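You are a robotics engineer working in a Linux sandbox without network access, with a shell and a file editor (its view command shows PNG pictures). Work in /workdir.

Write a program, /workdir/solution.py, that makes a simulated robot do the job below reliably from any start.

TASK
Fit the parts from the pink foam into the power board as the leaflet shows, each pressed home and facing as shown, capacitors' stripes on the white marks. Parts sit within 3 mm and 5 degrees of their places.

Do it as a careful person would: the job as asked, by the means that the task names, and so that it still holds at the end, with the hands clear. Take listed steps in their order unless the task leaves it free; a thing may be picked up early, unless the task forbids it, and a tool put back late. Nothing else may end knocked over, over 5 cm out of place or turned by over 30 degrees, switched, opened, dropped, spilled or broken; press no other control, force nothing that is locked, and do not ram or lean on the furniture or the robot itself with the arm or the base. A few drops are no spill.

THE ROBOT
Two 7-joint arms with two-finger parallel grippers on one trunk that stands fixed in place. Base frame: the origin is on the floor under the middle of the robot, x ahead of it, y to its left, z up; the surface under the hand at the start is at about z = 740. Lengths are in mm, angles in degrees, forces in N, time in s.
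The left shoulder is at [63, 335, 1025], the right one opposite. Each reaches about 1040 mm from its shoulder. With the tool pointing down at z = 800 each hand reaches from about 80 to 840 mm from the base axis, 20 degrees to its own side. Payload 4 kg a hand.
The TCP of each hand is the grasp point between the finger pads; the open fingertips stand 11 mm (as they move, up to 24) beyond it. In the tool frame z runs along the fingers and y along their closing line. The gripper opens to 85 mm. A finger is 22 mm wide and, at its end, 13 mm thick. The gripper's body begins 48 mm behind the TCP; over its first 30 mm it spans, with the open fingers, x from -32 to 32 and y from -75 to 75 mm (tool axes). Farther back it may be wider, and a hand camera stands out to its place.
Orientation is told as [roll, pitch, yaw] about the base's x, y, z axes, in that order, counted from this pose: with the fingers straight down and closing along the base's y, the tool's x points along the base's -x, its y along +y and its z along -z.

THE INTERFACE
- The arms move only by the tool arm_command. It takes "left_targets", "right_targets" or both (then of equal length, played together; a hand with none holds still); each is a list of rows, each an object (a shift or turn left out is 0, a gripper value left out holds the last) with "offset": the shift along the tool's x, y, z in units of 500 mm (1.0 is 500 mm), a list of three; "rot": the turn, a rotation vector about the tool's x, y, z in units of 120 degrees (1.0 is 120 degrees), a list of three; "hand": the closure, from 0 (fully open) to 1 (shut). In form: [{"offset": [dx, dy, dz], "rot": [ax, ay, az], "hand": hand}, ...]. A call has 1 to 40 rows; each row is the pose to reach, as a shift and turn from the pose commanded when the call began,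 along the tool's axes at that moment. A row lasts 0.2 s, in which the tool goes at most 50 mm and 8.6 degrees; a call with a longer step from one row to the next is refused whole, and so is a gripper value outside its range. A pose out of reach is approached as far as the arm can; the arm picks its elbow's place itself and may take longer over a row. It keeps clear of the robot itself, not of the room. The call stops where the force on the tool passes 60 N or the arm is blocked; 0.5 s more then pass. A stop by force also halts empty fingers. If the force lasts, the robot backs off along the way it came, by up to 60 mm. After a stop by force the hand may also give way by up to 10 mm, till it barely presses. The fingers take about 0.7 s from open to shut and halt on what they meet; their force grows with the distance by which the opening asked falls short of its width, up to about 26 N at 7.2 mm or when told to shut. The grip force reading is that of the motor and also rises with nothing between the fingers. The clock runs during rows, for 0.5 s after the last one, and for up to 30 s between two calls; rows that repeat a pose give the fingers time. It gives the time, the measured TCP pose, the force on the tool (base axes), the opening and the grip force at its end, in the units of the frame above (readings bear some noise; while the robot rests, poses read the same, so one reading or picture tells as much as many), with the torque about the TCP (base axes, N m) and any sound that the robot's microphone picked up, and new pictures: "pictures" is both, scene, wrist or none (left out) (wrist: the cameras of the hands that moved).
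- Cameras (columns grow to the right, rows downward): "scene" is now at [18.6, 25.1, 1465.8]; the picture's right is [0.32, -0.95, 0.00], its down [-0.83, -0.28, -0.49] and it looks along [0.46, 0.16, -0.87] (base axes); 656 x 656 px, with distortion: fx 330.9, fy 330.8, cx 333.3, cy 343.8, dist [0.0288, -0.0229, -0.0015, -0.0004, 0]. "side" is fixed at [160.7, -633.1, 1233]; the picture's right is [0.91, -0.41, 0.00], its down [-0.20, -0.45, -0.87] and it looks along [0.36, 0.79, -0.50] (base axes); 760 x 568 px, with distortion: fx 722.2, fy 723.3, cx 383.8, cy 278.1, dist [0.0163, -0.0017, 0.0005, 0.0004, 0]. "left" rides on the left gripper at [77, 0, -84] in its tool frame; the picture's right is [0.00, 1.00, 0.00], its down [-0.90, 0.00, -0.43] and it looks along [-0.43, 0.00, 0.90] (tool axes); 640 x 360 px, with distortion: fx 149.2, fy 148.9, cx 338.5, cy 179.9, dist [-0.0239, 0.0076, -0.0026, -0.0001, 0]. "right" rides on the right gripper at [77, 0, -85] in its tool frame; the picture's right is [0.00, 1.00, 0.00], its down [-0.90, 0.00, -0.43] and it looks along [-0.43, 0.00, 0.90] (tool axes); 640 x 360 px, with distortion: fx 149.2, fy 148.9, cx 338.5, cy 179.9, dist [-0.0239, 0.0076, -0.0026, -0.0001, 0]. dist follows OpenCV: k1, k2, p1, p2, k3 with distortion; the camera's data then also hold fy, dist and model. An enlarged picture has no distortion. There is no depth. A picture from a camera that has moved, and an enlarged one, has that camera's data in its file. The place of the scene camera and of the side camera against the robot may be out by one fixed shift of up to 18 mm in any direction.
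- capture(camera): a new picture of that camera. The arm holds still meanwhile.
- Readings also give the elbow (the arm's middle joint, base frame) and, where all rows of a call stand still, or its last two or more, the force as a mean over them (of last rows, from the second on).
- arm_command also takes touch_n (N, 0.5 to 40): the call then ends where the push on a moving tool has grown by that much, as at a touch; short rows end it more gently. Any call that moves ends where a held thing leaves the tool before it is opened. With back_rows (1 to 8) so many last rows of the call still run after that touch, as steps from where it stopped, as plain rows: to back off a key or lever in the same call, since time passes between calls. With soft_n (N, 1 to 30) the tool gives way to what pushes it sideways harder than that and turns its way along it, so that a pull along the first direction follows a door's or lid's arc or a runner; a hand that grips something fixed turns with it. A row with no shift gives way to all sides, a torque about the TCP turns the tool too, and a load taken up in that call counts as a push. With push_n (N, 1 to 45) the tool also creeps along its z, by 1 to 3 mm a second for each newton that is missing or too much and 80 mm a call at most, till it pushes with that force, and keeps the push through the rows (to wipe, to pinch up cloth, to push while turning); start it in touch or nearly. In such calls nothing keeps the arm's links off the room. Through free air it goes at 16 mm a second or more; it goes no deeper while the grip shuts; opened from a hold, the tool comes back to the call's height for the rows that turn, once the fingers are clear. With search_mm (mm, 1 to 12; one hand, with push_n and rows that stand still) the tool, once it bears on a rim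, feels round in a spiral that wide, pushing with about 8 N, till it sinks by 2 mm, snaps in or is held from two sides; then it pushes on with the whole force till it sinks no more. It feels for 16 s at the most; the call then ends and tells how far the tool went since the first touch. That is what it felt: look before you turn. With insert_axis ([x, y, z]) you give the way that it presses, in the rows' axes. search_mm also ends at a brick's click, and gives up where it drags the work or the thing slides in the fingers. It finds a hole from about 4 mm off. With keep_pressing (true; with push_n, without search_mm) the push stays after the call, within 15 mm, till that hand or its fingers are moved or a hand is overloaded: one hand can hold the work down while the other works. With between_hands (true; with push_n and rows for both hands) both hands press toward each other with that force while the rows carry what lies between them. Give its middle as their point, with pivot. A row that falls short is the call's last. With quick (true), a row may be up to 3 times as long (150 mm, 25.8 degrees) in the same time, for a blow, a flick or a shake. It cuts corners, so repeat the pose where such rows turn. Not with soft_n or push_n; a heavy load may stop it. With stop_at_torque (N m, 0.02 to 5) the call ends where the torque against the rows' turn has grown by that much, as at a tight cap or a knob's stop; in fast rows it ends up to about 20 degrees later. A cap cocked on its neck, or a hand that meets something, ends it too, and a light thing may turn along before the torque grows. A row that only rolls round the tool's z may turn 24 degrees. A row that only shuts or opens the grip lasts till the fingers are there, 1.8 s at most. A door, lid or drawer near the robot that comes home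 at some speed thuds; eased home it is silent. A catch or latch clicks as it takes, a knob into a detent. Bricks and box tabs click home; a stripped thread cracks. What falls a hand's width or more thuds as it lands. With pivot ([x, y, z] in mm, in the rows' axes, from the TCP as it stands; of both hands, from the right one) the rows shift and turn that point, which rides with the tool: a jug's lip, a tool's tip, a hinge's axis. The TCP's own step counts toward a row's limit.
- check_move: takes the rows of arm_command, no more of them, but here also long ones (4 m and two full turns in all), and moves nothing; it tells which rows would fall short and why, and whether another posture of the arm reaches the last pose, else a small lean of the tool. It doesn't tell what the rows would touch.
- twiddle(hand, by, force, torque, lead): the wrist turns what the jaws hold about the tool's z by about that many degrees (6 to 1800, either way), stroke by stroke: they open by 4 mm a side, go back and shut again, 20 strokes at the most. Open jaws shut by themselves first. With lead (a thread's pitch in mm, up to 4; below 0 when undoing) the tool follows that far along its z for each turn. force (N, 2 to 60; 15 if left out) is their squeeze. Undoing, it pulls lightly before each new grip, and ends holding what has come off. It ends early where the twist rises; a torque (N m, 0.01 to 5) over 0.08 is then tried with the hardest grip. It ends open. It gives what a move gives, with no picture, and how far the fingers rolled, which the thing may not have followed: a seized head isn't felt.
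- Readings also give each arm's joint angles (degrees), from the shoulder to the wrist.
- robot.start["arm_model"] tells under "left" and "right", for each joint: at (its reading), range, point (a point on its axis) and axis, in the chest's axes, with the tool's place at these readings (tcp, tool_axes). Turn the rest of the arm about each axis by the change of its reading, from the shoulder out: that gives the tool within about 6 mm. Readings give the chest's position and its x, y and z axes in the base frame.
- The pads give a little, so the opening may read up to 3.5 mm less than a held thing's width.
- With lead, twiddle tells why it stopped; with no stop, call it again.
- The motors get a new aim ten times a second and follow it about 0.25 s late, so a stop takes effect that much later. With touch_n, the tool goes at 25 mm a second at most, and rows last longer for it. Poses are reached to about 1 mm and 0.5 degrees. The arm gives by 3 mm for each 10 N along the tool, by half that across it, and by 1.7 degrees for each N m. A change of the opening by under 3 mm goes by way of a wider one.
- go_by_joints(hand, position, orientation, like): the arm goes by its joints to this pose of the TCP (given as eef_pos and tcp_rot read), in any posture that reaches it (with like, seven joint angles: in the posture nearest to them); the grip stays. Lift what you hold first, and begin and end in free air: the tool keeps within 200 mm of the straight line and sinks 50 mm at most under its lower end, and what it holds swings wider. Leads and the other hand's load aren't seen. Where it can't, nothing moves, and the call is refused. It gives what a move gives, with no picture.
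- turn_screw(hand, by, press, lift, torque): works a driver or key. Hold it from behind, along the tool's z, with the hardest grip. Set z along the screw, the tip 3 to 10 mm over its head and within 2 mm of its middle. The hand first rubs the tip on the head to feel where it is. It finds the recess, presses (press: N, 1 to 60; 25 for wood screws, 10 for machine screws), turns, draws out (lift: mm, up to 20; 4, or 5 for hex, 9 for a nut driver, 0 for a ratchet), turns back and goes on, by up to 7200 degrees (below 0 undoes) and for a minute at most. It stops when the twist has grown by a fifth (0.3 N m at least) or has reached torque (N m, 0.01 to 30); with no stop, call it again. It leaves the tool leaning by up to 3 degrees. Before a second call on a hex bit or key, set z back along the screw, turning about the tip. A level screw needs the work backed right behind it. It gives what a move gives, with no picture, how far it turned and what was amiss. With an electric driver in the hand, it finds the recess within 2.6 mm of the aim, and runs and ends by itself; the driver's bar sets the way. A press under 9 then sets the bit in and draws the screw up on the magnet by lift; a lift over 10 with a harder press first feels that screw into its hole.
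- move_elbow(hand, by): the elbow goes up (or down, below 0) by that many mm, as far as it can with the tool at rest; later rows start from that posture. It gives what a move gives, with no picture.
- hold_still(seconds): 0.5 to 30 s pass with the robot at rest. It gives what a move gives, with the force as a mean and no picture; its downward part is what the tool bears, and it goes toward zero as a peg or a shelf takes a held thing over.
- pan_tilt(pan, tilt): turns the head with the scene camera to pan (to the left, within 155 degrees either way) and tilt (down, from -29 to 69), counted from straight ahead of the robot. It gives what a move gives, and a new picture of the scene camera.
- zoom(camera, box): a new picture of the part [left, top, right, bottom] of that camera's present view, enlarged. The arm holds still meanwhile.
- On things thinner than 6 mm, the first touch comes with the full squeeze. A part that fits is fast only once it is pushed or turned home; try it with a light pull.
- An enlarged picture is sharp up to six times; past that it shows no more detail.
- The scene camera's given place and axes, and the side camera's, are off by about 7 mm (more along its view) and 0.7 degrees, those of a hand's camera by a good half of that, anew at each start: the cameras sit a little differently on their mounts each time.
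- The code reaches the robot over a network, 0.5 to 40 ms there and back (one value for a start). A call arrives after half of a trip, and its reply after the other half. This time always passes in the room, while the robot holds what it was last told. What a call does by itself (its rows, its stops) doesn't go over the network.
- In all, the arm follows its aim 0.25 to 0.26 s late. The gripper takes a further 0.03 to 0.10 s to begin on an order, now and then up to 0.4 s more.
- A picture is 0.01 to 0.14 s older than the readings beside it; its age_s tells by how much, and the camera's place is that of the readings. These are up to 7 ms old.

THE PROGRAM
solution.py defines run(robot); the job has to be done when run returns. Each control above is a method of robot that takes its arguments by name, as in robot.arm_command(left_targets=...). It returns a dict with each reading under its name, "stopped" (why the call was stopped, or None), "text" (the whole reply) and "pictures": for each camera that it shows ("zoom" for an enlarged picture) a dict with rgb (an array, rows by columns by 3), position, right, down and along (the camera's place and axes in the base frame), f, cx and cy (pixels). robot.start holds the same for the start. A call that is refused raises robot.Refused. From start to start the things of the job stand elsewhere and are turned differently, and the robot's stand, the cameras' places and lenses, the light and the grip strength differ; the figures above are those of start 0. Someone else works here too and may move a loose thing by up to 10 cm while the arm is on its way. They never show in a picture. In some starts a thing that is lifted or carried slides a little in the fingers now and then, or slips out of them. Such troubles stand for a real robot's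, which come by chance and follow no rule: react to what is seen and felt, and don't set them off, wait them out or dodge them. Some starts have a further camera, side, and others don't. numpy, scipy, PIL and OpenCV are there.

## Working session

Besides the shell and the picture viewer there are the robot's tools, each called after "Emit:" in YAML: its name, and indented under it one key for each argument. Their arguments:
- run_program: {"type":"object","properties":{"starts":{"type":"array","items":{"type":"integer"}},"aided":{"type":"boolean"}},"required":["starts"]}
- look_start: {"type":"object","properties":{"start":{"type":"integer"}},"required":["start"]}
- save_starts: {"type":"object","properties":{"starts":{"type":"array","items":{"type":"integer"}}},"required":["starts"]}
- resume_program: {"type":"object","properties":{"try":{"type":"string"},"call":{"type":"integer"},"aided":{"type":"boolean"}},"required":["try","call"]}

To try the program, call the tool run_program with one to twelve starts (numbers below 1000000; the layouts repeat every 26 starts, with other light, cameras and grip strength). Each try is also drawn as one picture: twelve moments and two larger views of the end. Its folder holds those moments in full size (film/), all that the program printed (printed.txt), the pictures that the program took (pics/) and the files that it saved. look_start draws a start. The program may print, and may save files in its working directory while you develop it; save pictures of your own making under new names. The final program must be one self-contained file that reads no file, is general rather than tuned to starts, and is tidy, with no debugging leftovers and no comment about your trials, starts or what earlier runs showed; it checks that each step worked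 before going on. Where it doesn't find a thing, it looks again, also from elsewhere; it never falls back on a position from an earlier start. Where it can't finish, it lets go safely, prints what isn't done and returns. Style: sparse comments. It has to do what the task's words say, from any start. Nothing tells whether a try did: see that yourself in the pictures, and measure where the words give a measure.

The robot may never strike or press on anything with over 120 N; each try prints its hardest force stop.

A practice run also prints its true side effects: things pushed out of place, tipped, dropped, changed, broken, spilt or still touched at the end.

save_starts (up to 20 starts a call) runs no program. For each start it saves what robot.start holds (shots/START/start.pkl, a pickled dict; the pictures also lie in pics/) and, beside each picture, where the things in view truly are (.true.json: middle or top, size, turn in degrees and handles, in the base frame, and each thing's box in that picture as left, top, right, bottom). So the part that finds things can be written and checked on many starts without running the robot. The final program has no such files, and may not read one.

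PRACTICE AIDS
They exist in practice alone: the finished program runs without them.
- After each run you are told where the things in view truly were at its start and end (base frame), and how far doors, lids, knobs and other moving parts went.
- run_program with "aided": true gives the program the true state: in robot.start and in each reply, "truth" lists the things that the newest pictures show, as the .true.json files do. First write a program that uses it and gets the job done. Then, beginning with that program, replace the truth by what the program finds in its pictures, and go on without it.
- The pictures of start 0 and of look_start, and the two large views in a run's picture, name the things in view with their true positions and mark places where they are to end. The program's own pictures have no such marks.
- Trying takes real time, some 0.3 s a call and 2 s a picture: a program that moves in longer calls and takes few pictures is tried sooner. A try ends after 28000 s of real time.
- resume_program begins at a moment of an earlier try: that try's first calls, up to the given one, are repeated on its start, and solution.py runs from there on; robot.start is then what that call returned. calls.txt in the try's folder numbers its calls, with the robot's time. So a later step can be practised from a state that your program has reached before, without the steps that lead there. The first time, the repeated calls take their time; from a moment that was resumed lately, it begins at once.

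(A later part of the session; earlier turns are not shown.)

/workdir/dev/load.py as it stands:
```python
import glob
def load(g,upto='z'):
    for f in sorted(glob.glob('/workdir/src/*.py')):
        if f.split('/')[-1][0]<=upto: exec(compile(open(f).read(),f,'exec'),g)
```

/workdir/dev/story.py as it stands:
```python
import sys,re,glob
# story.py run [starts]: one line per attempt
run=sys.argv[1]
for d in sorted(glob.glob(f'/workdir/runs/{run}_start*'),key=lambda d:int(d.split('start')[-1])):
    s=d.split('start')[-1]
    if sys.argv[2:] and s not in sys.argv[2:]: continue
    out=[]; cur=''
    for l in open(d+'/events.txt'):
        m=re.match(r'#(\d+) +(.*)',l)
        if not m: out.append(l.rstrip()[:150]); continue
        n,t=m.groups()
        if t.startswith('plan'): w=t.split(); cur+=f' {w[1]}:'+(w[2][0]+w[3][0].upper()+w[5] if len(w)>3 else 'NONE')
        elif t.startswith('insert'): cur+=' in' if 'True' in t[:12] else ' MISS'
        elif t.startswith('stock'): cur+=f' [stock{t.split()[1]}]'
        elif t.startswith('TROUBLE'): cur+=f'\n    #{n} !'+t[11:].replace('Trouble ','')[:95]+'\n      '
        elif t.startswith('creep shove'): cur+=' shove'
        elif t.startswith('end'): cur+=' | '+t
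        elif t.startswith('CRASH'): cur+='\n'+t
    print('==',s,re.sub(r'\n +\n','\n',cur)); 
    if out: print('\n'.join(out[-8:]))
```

```bash
cd /workdir; cat dev/fake.py; python3 dev/story.py 016 1 15 21 | cut -c1-150 | head -50
```

```text
"""Kinematic stand-in for the robot, to test planning and routing without vision."""
from data2 import *
import json, collections, traceback
class Refused(Exception): pass
class FakeRobot:
    Refused=Refused
    def __init__(s,start):
        s.start=start; s.ch={h:Chain(start,h) for h in('left','right')}; s.q={h:np.array(start[h+'_joint angles']) for h in s.ch}
        s.aim={h:s.ch[h].forward(s.q[h])[0] for h in s.ch}; s.w={h:85. for h in s.ch}; s.t=0; s.job=None; s.jumps=0; s.ext=[]; s.near=1e9
    def reply(s,text='',stopped=None):
        r={'stopped':stopped,'text':text}
        for h in s.ch:
            p=s.aim[h]; r[h+'_eef_pos']=p.p; r[h+'_tcp_rot']=Rotation.from_matrix(p.R@TOOL_DOWN).as_euler('xyz',degrees=True); r[h+'_joint angles']=s.q[h]; r[h+'_width']=s.w[h]
        return r
    def links(s,h):
        pose,pts,_=s.ch[h].forward(s.q[h]); P=[pts[1],pts[3],pts[5],pose.along(-150*Z).p]
        return np.vstack([np.linspace(a,b,8) for a,b in zip(P,P[1:])])
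    def hands(s,h,pose):
        o='left' if h=='right' else 'right'
        if np.linalg.norm(pose.p-s.aim[o].p)>330: return
        P=(s.aim[o].inv()@pose)(hand_points(s.w[h],np.s_[4:])); B=hand_boxes(s.w[o])
        d=np.linalg.norm(np.maximum(np.maximum(B[:,:,0]-P[:,None],P[:,None]-B[:,:,1]),0),axis=-1).min()
        if d<4: print('   FAKE: hands %.0f'%d,h,pose.p,[f.name for f in traceback.extract_stack()[-7:-3]])
    def arm_command(s,**kw):
        h='left' if 'left_targets' in kw else 'right'; rows=kw[h+'_targets']; base=last=s.aim[h]; s.t+=0.5+0.2*len(rows); assert 0<len(rows)<=40
        for row in rows:
            pose=base@Pose(np.array(row['offset'])*500,from_rotvec(np.array(row['rot'])*120)); d,a=pose.gap(last); assert d<=50 and a<=8.6,(d,a)
            for t in(.5,1):
                mid=Pose(last.p+(pose.p-last.p)*t,from_rotvec(rotvec(pose.R@last.R.T)*t)@last.R); q=s.ch[h].follow(s.q[h],mid)
                if q is None or np.abs(q).max()>175 or q[3]>145 or abs(q[5])>117: print('   FAKE: falls short',h,q,pose.p,[(f.name,f.lineno) for f in traceback.extract_stack()[-6:-2]]); s.aim[h]=last; return s.reply(stopped='short')
                s.q[h]=q
            last=pose; s.ext.append(s.q[h])
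            gap=np.linalg.norm(s.links('left')[:,None]-s.links('right'),axis=-1).min(); s.near=min(s.near,gap); s.hands(h,pose)
        s.aim[h]=last
        if 'hand' in rows[-1]:
            s.w[h]=85*(1-rows[-1]['hand']); j=s.job
            if s.w[h]<1:
                for p in j.bench.loose+[a.load for a in j.arms if a.load]:
                    pose=next((s.aim[a.side]@a.hold for a in j.arms if a.load is p),p.pose); pts=(last.inv()@pose)(p.kind.skin)
                    if np.linalg.norm(pts.mean(0)-[0,0,22])<p.kind.radius+12:
                        m,w,_=contact(pts,fingertip(20))
                        if abs(m)<5: s.w[h]=max(s.w[h],w)
        if 'push_n' in kw: s.aim[h]=last.moved(-(PIN+2.5)*Z); s.t+=2; return s.reply('snap','sank')
        return s.reply()
    def move_elbow(s,hand,by):
        ch,q=s.ch[hand],s.q[hand]; s.t+=2
        for _ in range(60):
            pose,pts,axes=ch.forward(q); J=np.vstack([np.cross(axes,pose.p-pts).T/300,axes.T]); n=np.linalg.svd(J)[2][-1]
            c=[ch.follow(q+k*n,s.aim[hand]) for k in(3,-3)]; c=[x for x in c if x is not None and np.abs(x).max()<175]
            best=max(c+[q],key=lambda x:ch.forward(x)[1][3][2])
            if best is q: break
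            q=best
        s.q[hand]=q; return s.reply()
    def go_by_joints(s,hand,position,orientation,like):
        s.jumps+=1; print('   FAKE: jump',hand,s.q[hand],s.aim[hand].p); goal=upright(position,orientation[2]); q=np.array(like,float)
        for _ in range(5): q=s.ch[hand].follow(q,goal) if s.ch[hand].follow(q,goal) is not None else q+[0,0,0,0,0,0,20]
        s.q[hand]=q; s.aim[hand]=goal; return s.reply()
class FakeJob(Job):
    def look(s,*a): s.robot.t+=.1
    def look_wide(s,*a): pass
    def recognise(s,*a): pass
    def measure(s,*a): pass
    def check_holes(s,*a): return True
    def search_again(s): s.overview(np.zeros(3))
    def prepare(s,first):
        n=len(s.overview(np.zeros(3))); a=len(s.circle(s.left,s.bench.board.p,CALIBRATION)); s.park(s.left); b=len(s.circle(s.right,s.bench.foam.p,CALIBRATION))
        if (n,a,b)!=(6,6,6): print('   views',n,a,b)
    def plan(s,part,index=None):
        g=Job.plan(s,part,index); s.story.append(KEY[part.kind]+':'+('NONE' if g is None else g.role[0]+g.arm.side[0].upper()+'%.0f'%g.cost)); return g
    def shove(s,part): s.story.append('SHOVE'); return Job.shove(s,part)
    def creep(s,arm,goal,touch=5):
        s.line(arm,goal.moved({3:4,12:6,5:0,8:0}[touch]*Z),step=3); return 0
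Bench.sights=lambda *a,**k:[1]
def refine(kind,sights,pose,*a,**k): return pose,1
def settle(kind,sights,pose,*a,**k): return pose,1,1
import data; data.refine=refine; data.settle=settle
def layout(s,donor=None):
    B=pickle.load(open(f'/tmp/bench{donor or s}.pkl','rb')); start=pickle.load(open(f'/workdir/shots/{s}/start.pkl','rb'))
    r=FakeRobot(start); job=r.job=FakeJob(r); job.story=[]; foam,board=Pose(*B['foam']),Pose(*B['board']); d=np.zeros(3)
    if donor:
        T=[t for f in glob.glob(f'/workdir/shots/{s}/pics/*.true.json') for j in [json.load(open(f))] for t in (j['things'] if isinstance(j,dict) else j)]
        b=[t for t in T if 'board' in t['name']][0]; board=Pose([*b['centre'][:2],770],turn(Z,b['yaw']))
        d=(np.array([t for t in T if 'rect' in t['name']][0]['centre'])-[20,25,0]-foam.p)*[1,1,0]
    b=job.bench; b.foam,b.foam_size=foam.moved(d),B['size']; b.set_board(board); sh=np.rint(d[1::-1]/2).astype(int); b.tall=np.roll(B['tall'].astype(np.float32),sh,(0,1)); b.bare=np.roll(B['bare'],sh,(0,1))
    b.loose=[Part(KINDS[k],Pose(p+d,R)) for k,p,R in B['parts']]
    for p in b.loose:
        if not donor and abs(p.pose.R[2,2])<0.15 or donor:
            pts=p.pose(p.kind.skin); p.pose=p.pose.moved(max((b.floor[b.grid.cells(pts)]-pts[:,2])[p.kind.skin[:,2]>0].max(),0)*Z*(abs(p.pose.R[2,2])<0.15)*(np.ptp(b.floor[b.grid.cells(pts)])<1))
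    return job
if __name__=='__main__':
    for a in sys.argv[1:]:
        s=int(a); t=time.process_time(); job=layout(s,None if s in S12 else 2); print('==',s,flush=True)
        try: job.work()
        except Trouble as e: print('   stopped',e)
        except Exception: traceback.print_exc()
        E=np.array(job.robot.ext)
        print('  ',len(job.bench.fitted),'t %.0f cpu %.0f'%(job.robot.t,time.process_time()-t),'arms gap %.0f'%job.robot.near,'j3 %.0f..%.0f j5 %.0f..%.0f'%(E[:,2].min(),E[:,2].max(),E[:,4].min(),E[:,4].max()),' '.join(job.story),flush=True)
== 1  [stock19] AC:NONE C2:mL3.2 C2:mL3.1 AC:NONE shove shove AC:NONE
    #117 !shove the mains connector can be neither gripped nor pushed
       AC:NONE
    #125 !shove the mains connector can be neither gripped nor pushed
       AC:NONE
    #133 !shove the mains connector can be neither gripped nor pushed
       [stock19] AC:NONE shove shove AC:mR8.0
    #205 !pick the fingers did not close on the mains connector as planned
       DC:gR1.6
    #226 !meeting there is no way to hand the output connector over
       DC:gR1.7
    #253 !meeting there is no way to hand the output connector over
       [stock19] DC:gR1.8
    #312 !meeting there is no way to hand the output connector over
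       DC:gR1.5
    #335 !meeting there is no way to hand the output connector over
       AC:NONE shove shove AC:NONE
    #363 !shove the mains connector can be neither gripped nor pushed
       [stock19] | end clock 664.6 real 1452 cpu 310
== 15  [stock19] AC:gR1.5
    #75 !meeting there is no way to hand the mains connector over
       AC:gR1.7
    #102 !meeting there is no way to hand the mains connector over
       AC:gR1.6
    #124 !meeting there is no way to hand the mains connector over
       [stock19] AC:gR1.8
    #180 !meeting there is no way to hand the mains connector over
       DC:gR1.6 in AC:gR1.8
    #266 !meeting there is no way to hand the mains connector over
       AC:gR1.7
    #292 !meeting there is no way to hand the mains connector over
       [stock18] AC:gR1.8
    #357 !meeting there is no way to hand the mains connector over
       AC:gR1.6
    #383 !meeting there is no way to hand the mains connector over
       AC:gR1.5
    #405 !meeting there is no way to hand the mains connector over
       [stock18] | end clock 755.7 real 1697 cpu 387
== 21  [stock19] AC:gR1.7 in DC:gL2.9 in C4:mL3.3 C4:gR1.6 in CX:gR1.4 in
    #297 !press the mains capacitor does not sit as it should
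       CX:gR2.1
    #325 !measure the mains capacitor was not recognised in the hand
       CX:gR1.3 in
    #394 !inspect Lost the mains capacitor is not where it was seen
       [stock15] CX:gR1.2
    #454 !meeting there is no way to hand the mains capacitor over
       CX:gR1.2
    #481 !meeting there is no way to hand the mains capacitor over
       CX:gR1.1
    #503 !meeting there is no way to hand the mains capacitor over
```

```bash
cd /workdir; wc -l src/*.py dev/harness.py
```

```text
    99 src/a_geom.py
   192 src/b_view.py
   183 src/b_z_models.py
   337 src/c_fit.py
   284 src/c_world.py
   274 src/d_arm.py
   155 src/e_grasp.py
   528 src/f_job.py
   116 dev/harness.py
  2168 total
```

```bash
cd /workdir; cat src/d_arm.py
```

```text
# ---------------------------------------------------------------- arms

class Chain:
    """The kinematics of one arm."""

    def __init__(self, start, side):
        model = start['arm_model'][side]
        chest = Pose(start['chest position'], np.array(start['chest axes']).T)
        self.at = np.array(model['at'])
        self.points = chest(model['point'])
        self.axes = unit(model['axis']) @ chest.R.T
        self.tool = chest @ Pose(model['tcp'], Rotation.from_matrix(np.array(model['tool_axes']).T).as_matrix())
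        self.limits = np.array(model['range'])
        self.limits[3] += 6, 3
        self.limits[5, 0] = 8
        self.limits[6] += 6, -6
        self.shoulder = self.points[1]

    def forward(self, q):
        R, t, points, axes = np.eye(3), np.zeros(3), [], []
        for point, axis, change in zip(self.points, self.axes, q - self.at):
            points.append(R @ point + t)
            axes.append(R @ axis)
            R = R @ turn(axis, change)
            t = points[-1] - R @ point
        return Pose(t, R) @ self.tool, np.array(points), np.array(axes)

    def follow(self, q, goal):
        """The joints after the least motion to the goal, or None."""
        for _ in range(6):
            pose, points, axes = self.forward(q)
            error = np.r_[(goal.p - pose.p) / 300, np.radians(rotvec(goal.R @ pose.R.T))]
            size = np.linalg.norm(error)
            if size < 2e-3:
                return q
            J = np.vstack([np.cross(axes, pose.p - points).T / 300, axes.T])
            step = J.T @ np.linalg.solve(J @ J.T + 1e-4 * np.eye(6), error)
            q = q + np.degrees(step) * min(1, 0.5 / np.abs(step).max())
        return None

    def room(self, q):
        """How far the nearest joint is from its end."""
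        return min((q - self.limits[:, 0]).min(), (self.limits[:, 1] - q).min())


def between(a, b, extra_turn=0):
    """Row poses from a to b: a straight line, a turn about the vertical and the least tilt."""
    x, y, z, w = Rotation.from_matrix(b.R @ a.R.T).as_quat()
    yaw = wrap(2 * np.degrees(np.arctan2(z, w)))
    tilt = rotvec(turn(Z, -yaw) @ b.R @ a.R.T)
    yaw += extra_turn
    n = max(np.linalg.norm(b.p - a.p) / 45, np.linalg.norm([*tilt[:2], abs(yaw) + abs(tilt[2])]) / 8)
    n = max(int(np.ceil(n)), 1)
    return [Pose(a.p + (b.p - a.p) * t, turn(Z, yaw * t) @ from_rotvec(tilt * t) @ a.R)
            for t in np.arange(1, n + 1) / n]


def lifted(pose, level):
    return pose.moved(max(level - pose.p[2], 0) * Z)


def levelled(pose):
    return Pose(pose.p, align(pose.R[:, 2], -Z) @ pose.R)


class Arm:
    def __init__(self, robot, side):
        self.side, self.chain, self.lens = side, Chain(robot.start, side), Lens()
        self.read(robot.start)
        self.aim, self.opening = self.pose, self.width
        self.camera = robot.start['pictures'][side]
        self.mount = self.pose.inv() @ View(self.camera, self.lens).told
        self.sign = 1 if side == 'left' else -1
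        self.home = np.array([480, 560 * self.sign, 970])
        self.load = self.hold = None

    def read(self, reply):
        R = Rotation.from_euler('xyz', reply[self.side + '_tcp_rot'], degrees=True).as_matrix()
        self.pose = Pose(reply[self.side + '_eef_pos'], R @ TOOL_DOWN)
        self.q = np.array(reply[self.side + '_joint angles'])
        self.width = reply[self.side + '_width']

    def stretch(self, pose):
        """The distance from the shoulder to the wrist."""
        return np.linalg.norm(pose.along(-310 * Z).p - self.chain.shoulder)

    def reaches(self, pose):
        return 250 < self.stretch(pose) < 731

    def strain(self, point):
        """How awkward it is to reach straight down to a point."""
        stretch = self.stretch(upright(point + 30 * Z, 0))
        return max(290 - stretch, stretch - 680, 0) / 40

    def route(self, stops, start=None, q=None):
        """Row poses through the stops that keep all joints off their ends, and the last joints."""
        q, start, rows = self.q if q is None else q, start or self.aim, []
        for stop in stops:
            for extra in (0, 360, -360) if self.reaches(stop) and start.gap(stop)[1] > 5 else (0,):
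                leg, joints = between(start, stop, extra), q
                for pose in leg:
                    before, joints = joints, self.chain.follow(joints, pose)
                    if joints is None or np.abs(joints - before).max() > 30 or \
                            self.chain.room(joints) < min(4, self.chain.room(q) - 0.5):
                        break
                else:
                    break
            else:
                return None, None
            rows, q, start = rows + leg + [stop], joints, stop
        return rows, q


class Body:
    """Both arms, and the calls that move them and take their pictures."""

    def __init__(self, robot):
        self.robot, self.bench = robot, Bench()
        self.arms = self.left, self.right = Arm(robot, 'left'), Arm(robot, 'right')

    def note(self, reply):
        for arm in self.arms:
            arm.read(reply)
        return reply

    def play(self, arm, rows, opening=None, **options):
        """Plays row poses. Gives the reply of the last call."""
        if opening is not None:
            arm.opening = min(opening, 85)
        grip = {} if opening is None else {'hand': float(1 - arm.opening / 85)}
        while True:
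            steps = list(itertools.takewhile(lambda step: step.gap(Pose())[1] < 165,
                                             (arm.aim.inv() @ pose for pose in rows[:40])))
            targets = [dict(grip, offset=(step.p / 500).tolist(), rot=(rotvec(step.R) / 120).tolist()) for step in steps]
            reply = self.note(self.robot.arm_command(**{arm.side + '_targets': targets}, **options))
            goal, rows = rows[len(steps) - 1], rows[len(steps):]
            distance, twist = arm.pose.gap(goal)
            astray = bool(reply['stopped']) or distance > 8 or twist > 3
            arm.aim = arm.pose if astray or 'push_n' in options else goal
            for holder in self.arms:
                if holder.load and (holder.width < 3 or holder is arm and 'left the tool' in (reply['stopped'] or '')):
                    holder.load = None
                    raise Lost('a part slipped out of the fingers')
            if astray and not options:
                raise Trouble(f"the {arm.side} arm was held up: {reply['stopped']}")
            if astray or not rows:
                return reply

    def line(self, arm, goal, opening=None, step=45, **options):
        """Moves straight to the goal in rows of at most step mm."""
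        start, w = arm.aim, rotvec(goal.R @ arm.aim.R.T)
        n = int(np.ceil(max(start.gap(goal)[0] / step, np.linalg.norm(w) / 8, 1)))
        rows = [Pose(start.p + (goal.p - start.p) * t, from_rotvec(w * t) @ start.R) for t in np.arange(1, n + 1) / n]
        return self.play(arm, rows, opening, **options)

    def creep(self, arm, goal, touch=5):
        """Goes slowly to the goal or to a touch. Gives how far it is short along its way."""
        way = unit(goal.p - arm.aim.p)
        self.line(arm, goal, step=3, touch_n=touch)
        return (goal.p - arm.pose.p) @ way

    def trim(self, arm, goal, tolerance=0.4):
        """Takes out what the friction of the joints leaves over."""
        for _ in range(3):
            error = goal.p - arm.pose.p
            if np.linalg.norm(error) < tolerance:
                break
            self.play(arm, [arm.aim.moved(0.8 * error)])

    def grip(self, arm, opening):
        self.play(arm, [arm.aim], opening)

    def outline(self, arm, opening=None):
        """Points on a hand and its load, in the tool's frame."""
        points = hand_points(max(arm.width, opening or 0))
        return np.vstack([points, arm.hold(arm.load.kind.skin[::15])]) if arm.load else points

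    def path(self, arm, goal, start=None, q=None, points=None, beside=None):
        """Rows to the goal that pass low over everything and clear of a hand beside, and the last joints."""
        if not arm.reaches(goal):
            return None, None
        start, q = start or arm.aim, arm.q if q is None else q
        points, skyline = self.outline(arm) if points is None else points, self.bench.skyline()

        def leg(a, b, joints):
            rows, end = arm.route([b], a, joints)
            if rows is None:
                return None, None
            swept = np.array([pose(np.vstack([np.zeros(3), points])) for pose in [a] + rows])
            swept = np.vstack([swept[:-1] * (1 - t) + swept[1:] * t for t in (0, 1 / 3, 2 / 3)])
            lack = (skyline[self.bench.grid.cells(swept)] - swept[..., 2]).max(1)
            if lack.max() <= 0:
                return rows, end
            level = (swept[:, 0, 2] + lack)[lack > 0].max()
            return arm.route([lifted(a, level), lifted(b, level), b], a, joints)

        def clear(rows):
            boxes, gaps = hand_boxes(60), []
            for pose in [start] + rows:
                seen = (beside.inv() @ pose)(points[::3])[:, None]
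                gaps.append(np.maximum(boxes[..., 0] - seen, seen - boxes[..., 1]).max(-1).min())
            return min(gaps) > min(gaps[0] - 2, gaps[-1] - 2, 20)

        def drawn_in(pose):
            out = (pose.p - arm.chain.shoulder) * [1, 1, 0]
            near = levelled(pose).moved(unit(out) * np.clip(np.linalg.norm(out), 400, 560) - out)
            return lifted(near, near.p[2] - self.bench.headroom(near(points), skyline))

        behind = goal.along(-70 * Z)
        for stops in ([goal], [drawn_in(goal), goal], [drawn_in(start), drawn_in(goal), goal],
                      [behind, goal], [drawn_in(start), behind, goal]):
            rows, joints = [], q
            for a, b in zip([start] + stops, stops):
                more, joints = leg(a, b, joints)
                if more is None:
                    break
                rows += more
            else:
                if beside is None or clear(rows):
                    return rows, joints
        return None, None

    def travel(self, arm, goal, opening=None):
        other, points = self.other(arm), self.outline(arm, opening)
        rows, _ = self.path(arm, goal, points=points, beside=other.aim)
        if rows is None and not other.load:
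            self.park(other)
            rows, _ = self.path(arm, goal, points=points)
        if rows is None:
            raise Trouble(f'the {arm.side} arm found no way')
        self.play(arm, rows, opening)

    def raise_elbow(self, arm):
        _, (_, shoulder, _, elbow, _, wrist, _), _ = arm.chain.forward(arm.q)
        if abs((elbow - shoulder) @ unit(np.cross(wrist - shoulder, Z))) > 60:
            self.note(self.robot.move_elbow(hand=arm.side, by=200))

    def park(self, arm):
        if np.linalg.norm(arm.aim.p - arm.home) < 20:
            return
        swing = heading(arm.home - arm.chain.shoulder) - heading(arm.aim.along(-310 * Z).p - arm.chain.shoulder)
        for more in (0, 45, -45, 90, -90):
            goal = Pose(arm.home, turn(Z, swing + more) @ levelled(arm.aim).R)
            rows, _ = self.path(arm, goal, beside=self.other(arm).aim)
            if rows:
                self.play(arm, rows)
                return self.raise_elbow(arm)
        self.line(arm, Pose(arm.aim.p * [1, 1, 0] + 950 * Z, arm.aim.R), touch_n=20)
        self.note(self.robot.go_by_joints(hand=arm.side, position=arm.home.tolist(), orientation=[0, 0, 180],
                                          like=[-30 * arm.sign, 25, 0, 90, 0, 65, 0]))
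        arm.aim = arm.pose

    def other(self, arm):
        return self.right if arm is self.left else self.left

    def covers(self):
        return [solid.placed(arm.pose) for arm in self.arms for solid in hand_solids(arm.width)]

    def enlarge(self, arm, centre, zoom):
        size = np.array(arm.camera['rgb'].shape[1::-1])
        half = size / zoom / 2
        centre = np.clip(np.array([arm.camera['cx'], arm.camera['cy']]) + arm.camera['f'] * np.array(centre), half, size - half)
        box = np.r_[centre - half, centre + half].astype(int).tolist()
        return self.robot.zoom(camera=arm.side, box=box)['pictures']['zoom']

    def look(self, arm, target, zoom=4):
        seen = (arm.pose @ arm.mount).inv()(target)
        return View(self.enlarge(arm, seen[:2] / seen[2], zoom), arm.lens, self.covers())

    def look_wide(self, arm):
        tiles = [self.enlarge(arm, (u, v), 3.2) for v in (-0.75, -0.05) for u in (-0.63, 0.63)]
        return View(stitch(tiles), arm.lens, self.covers())
```

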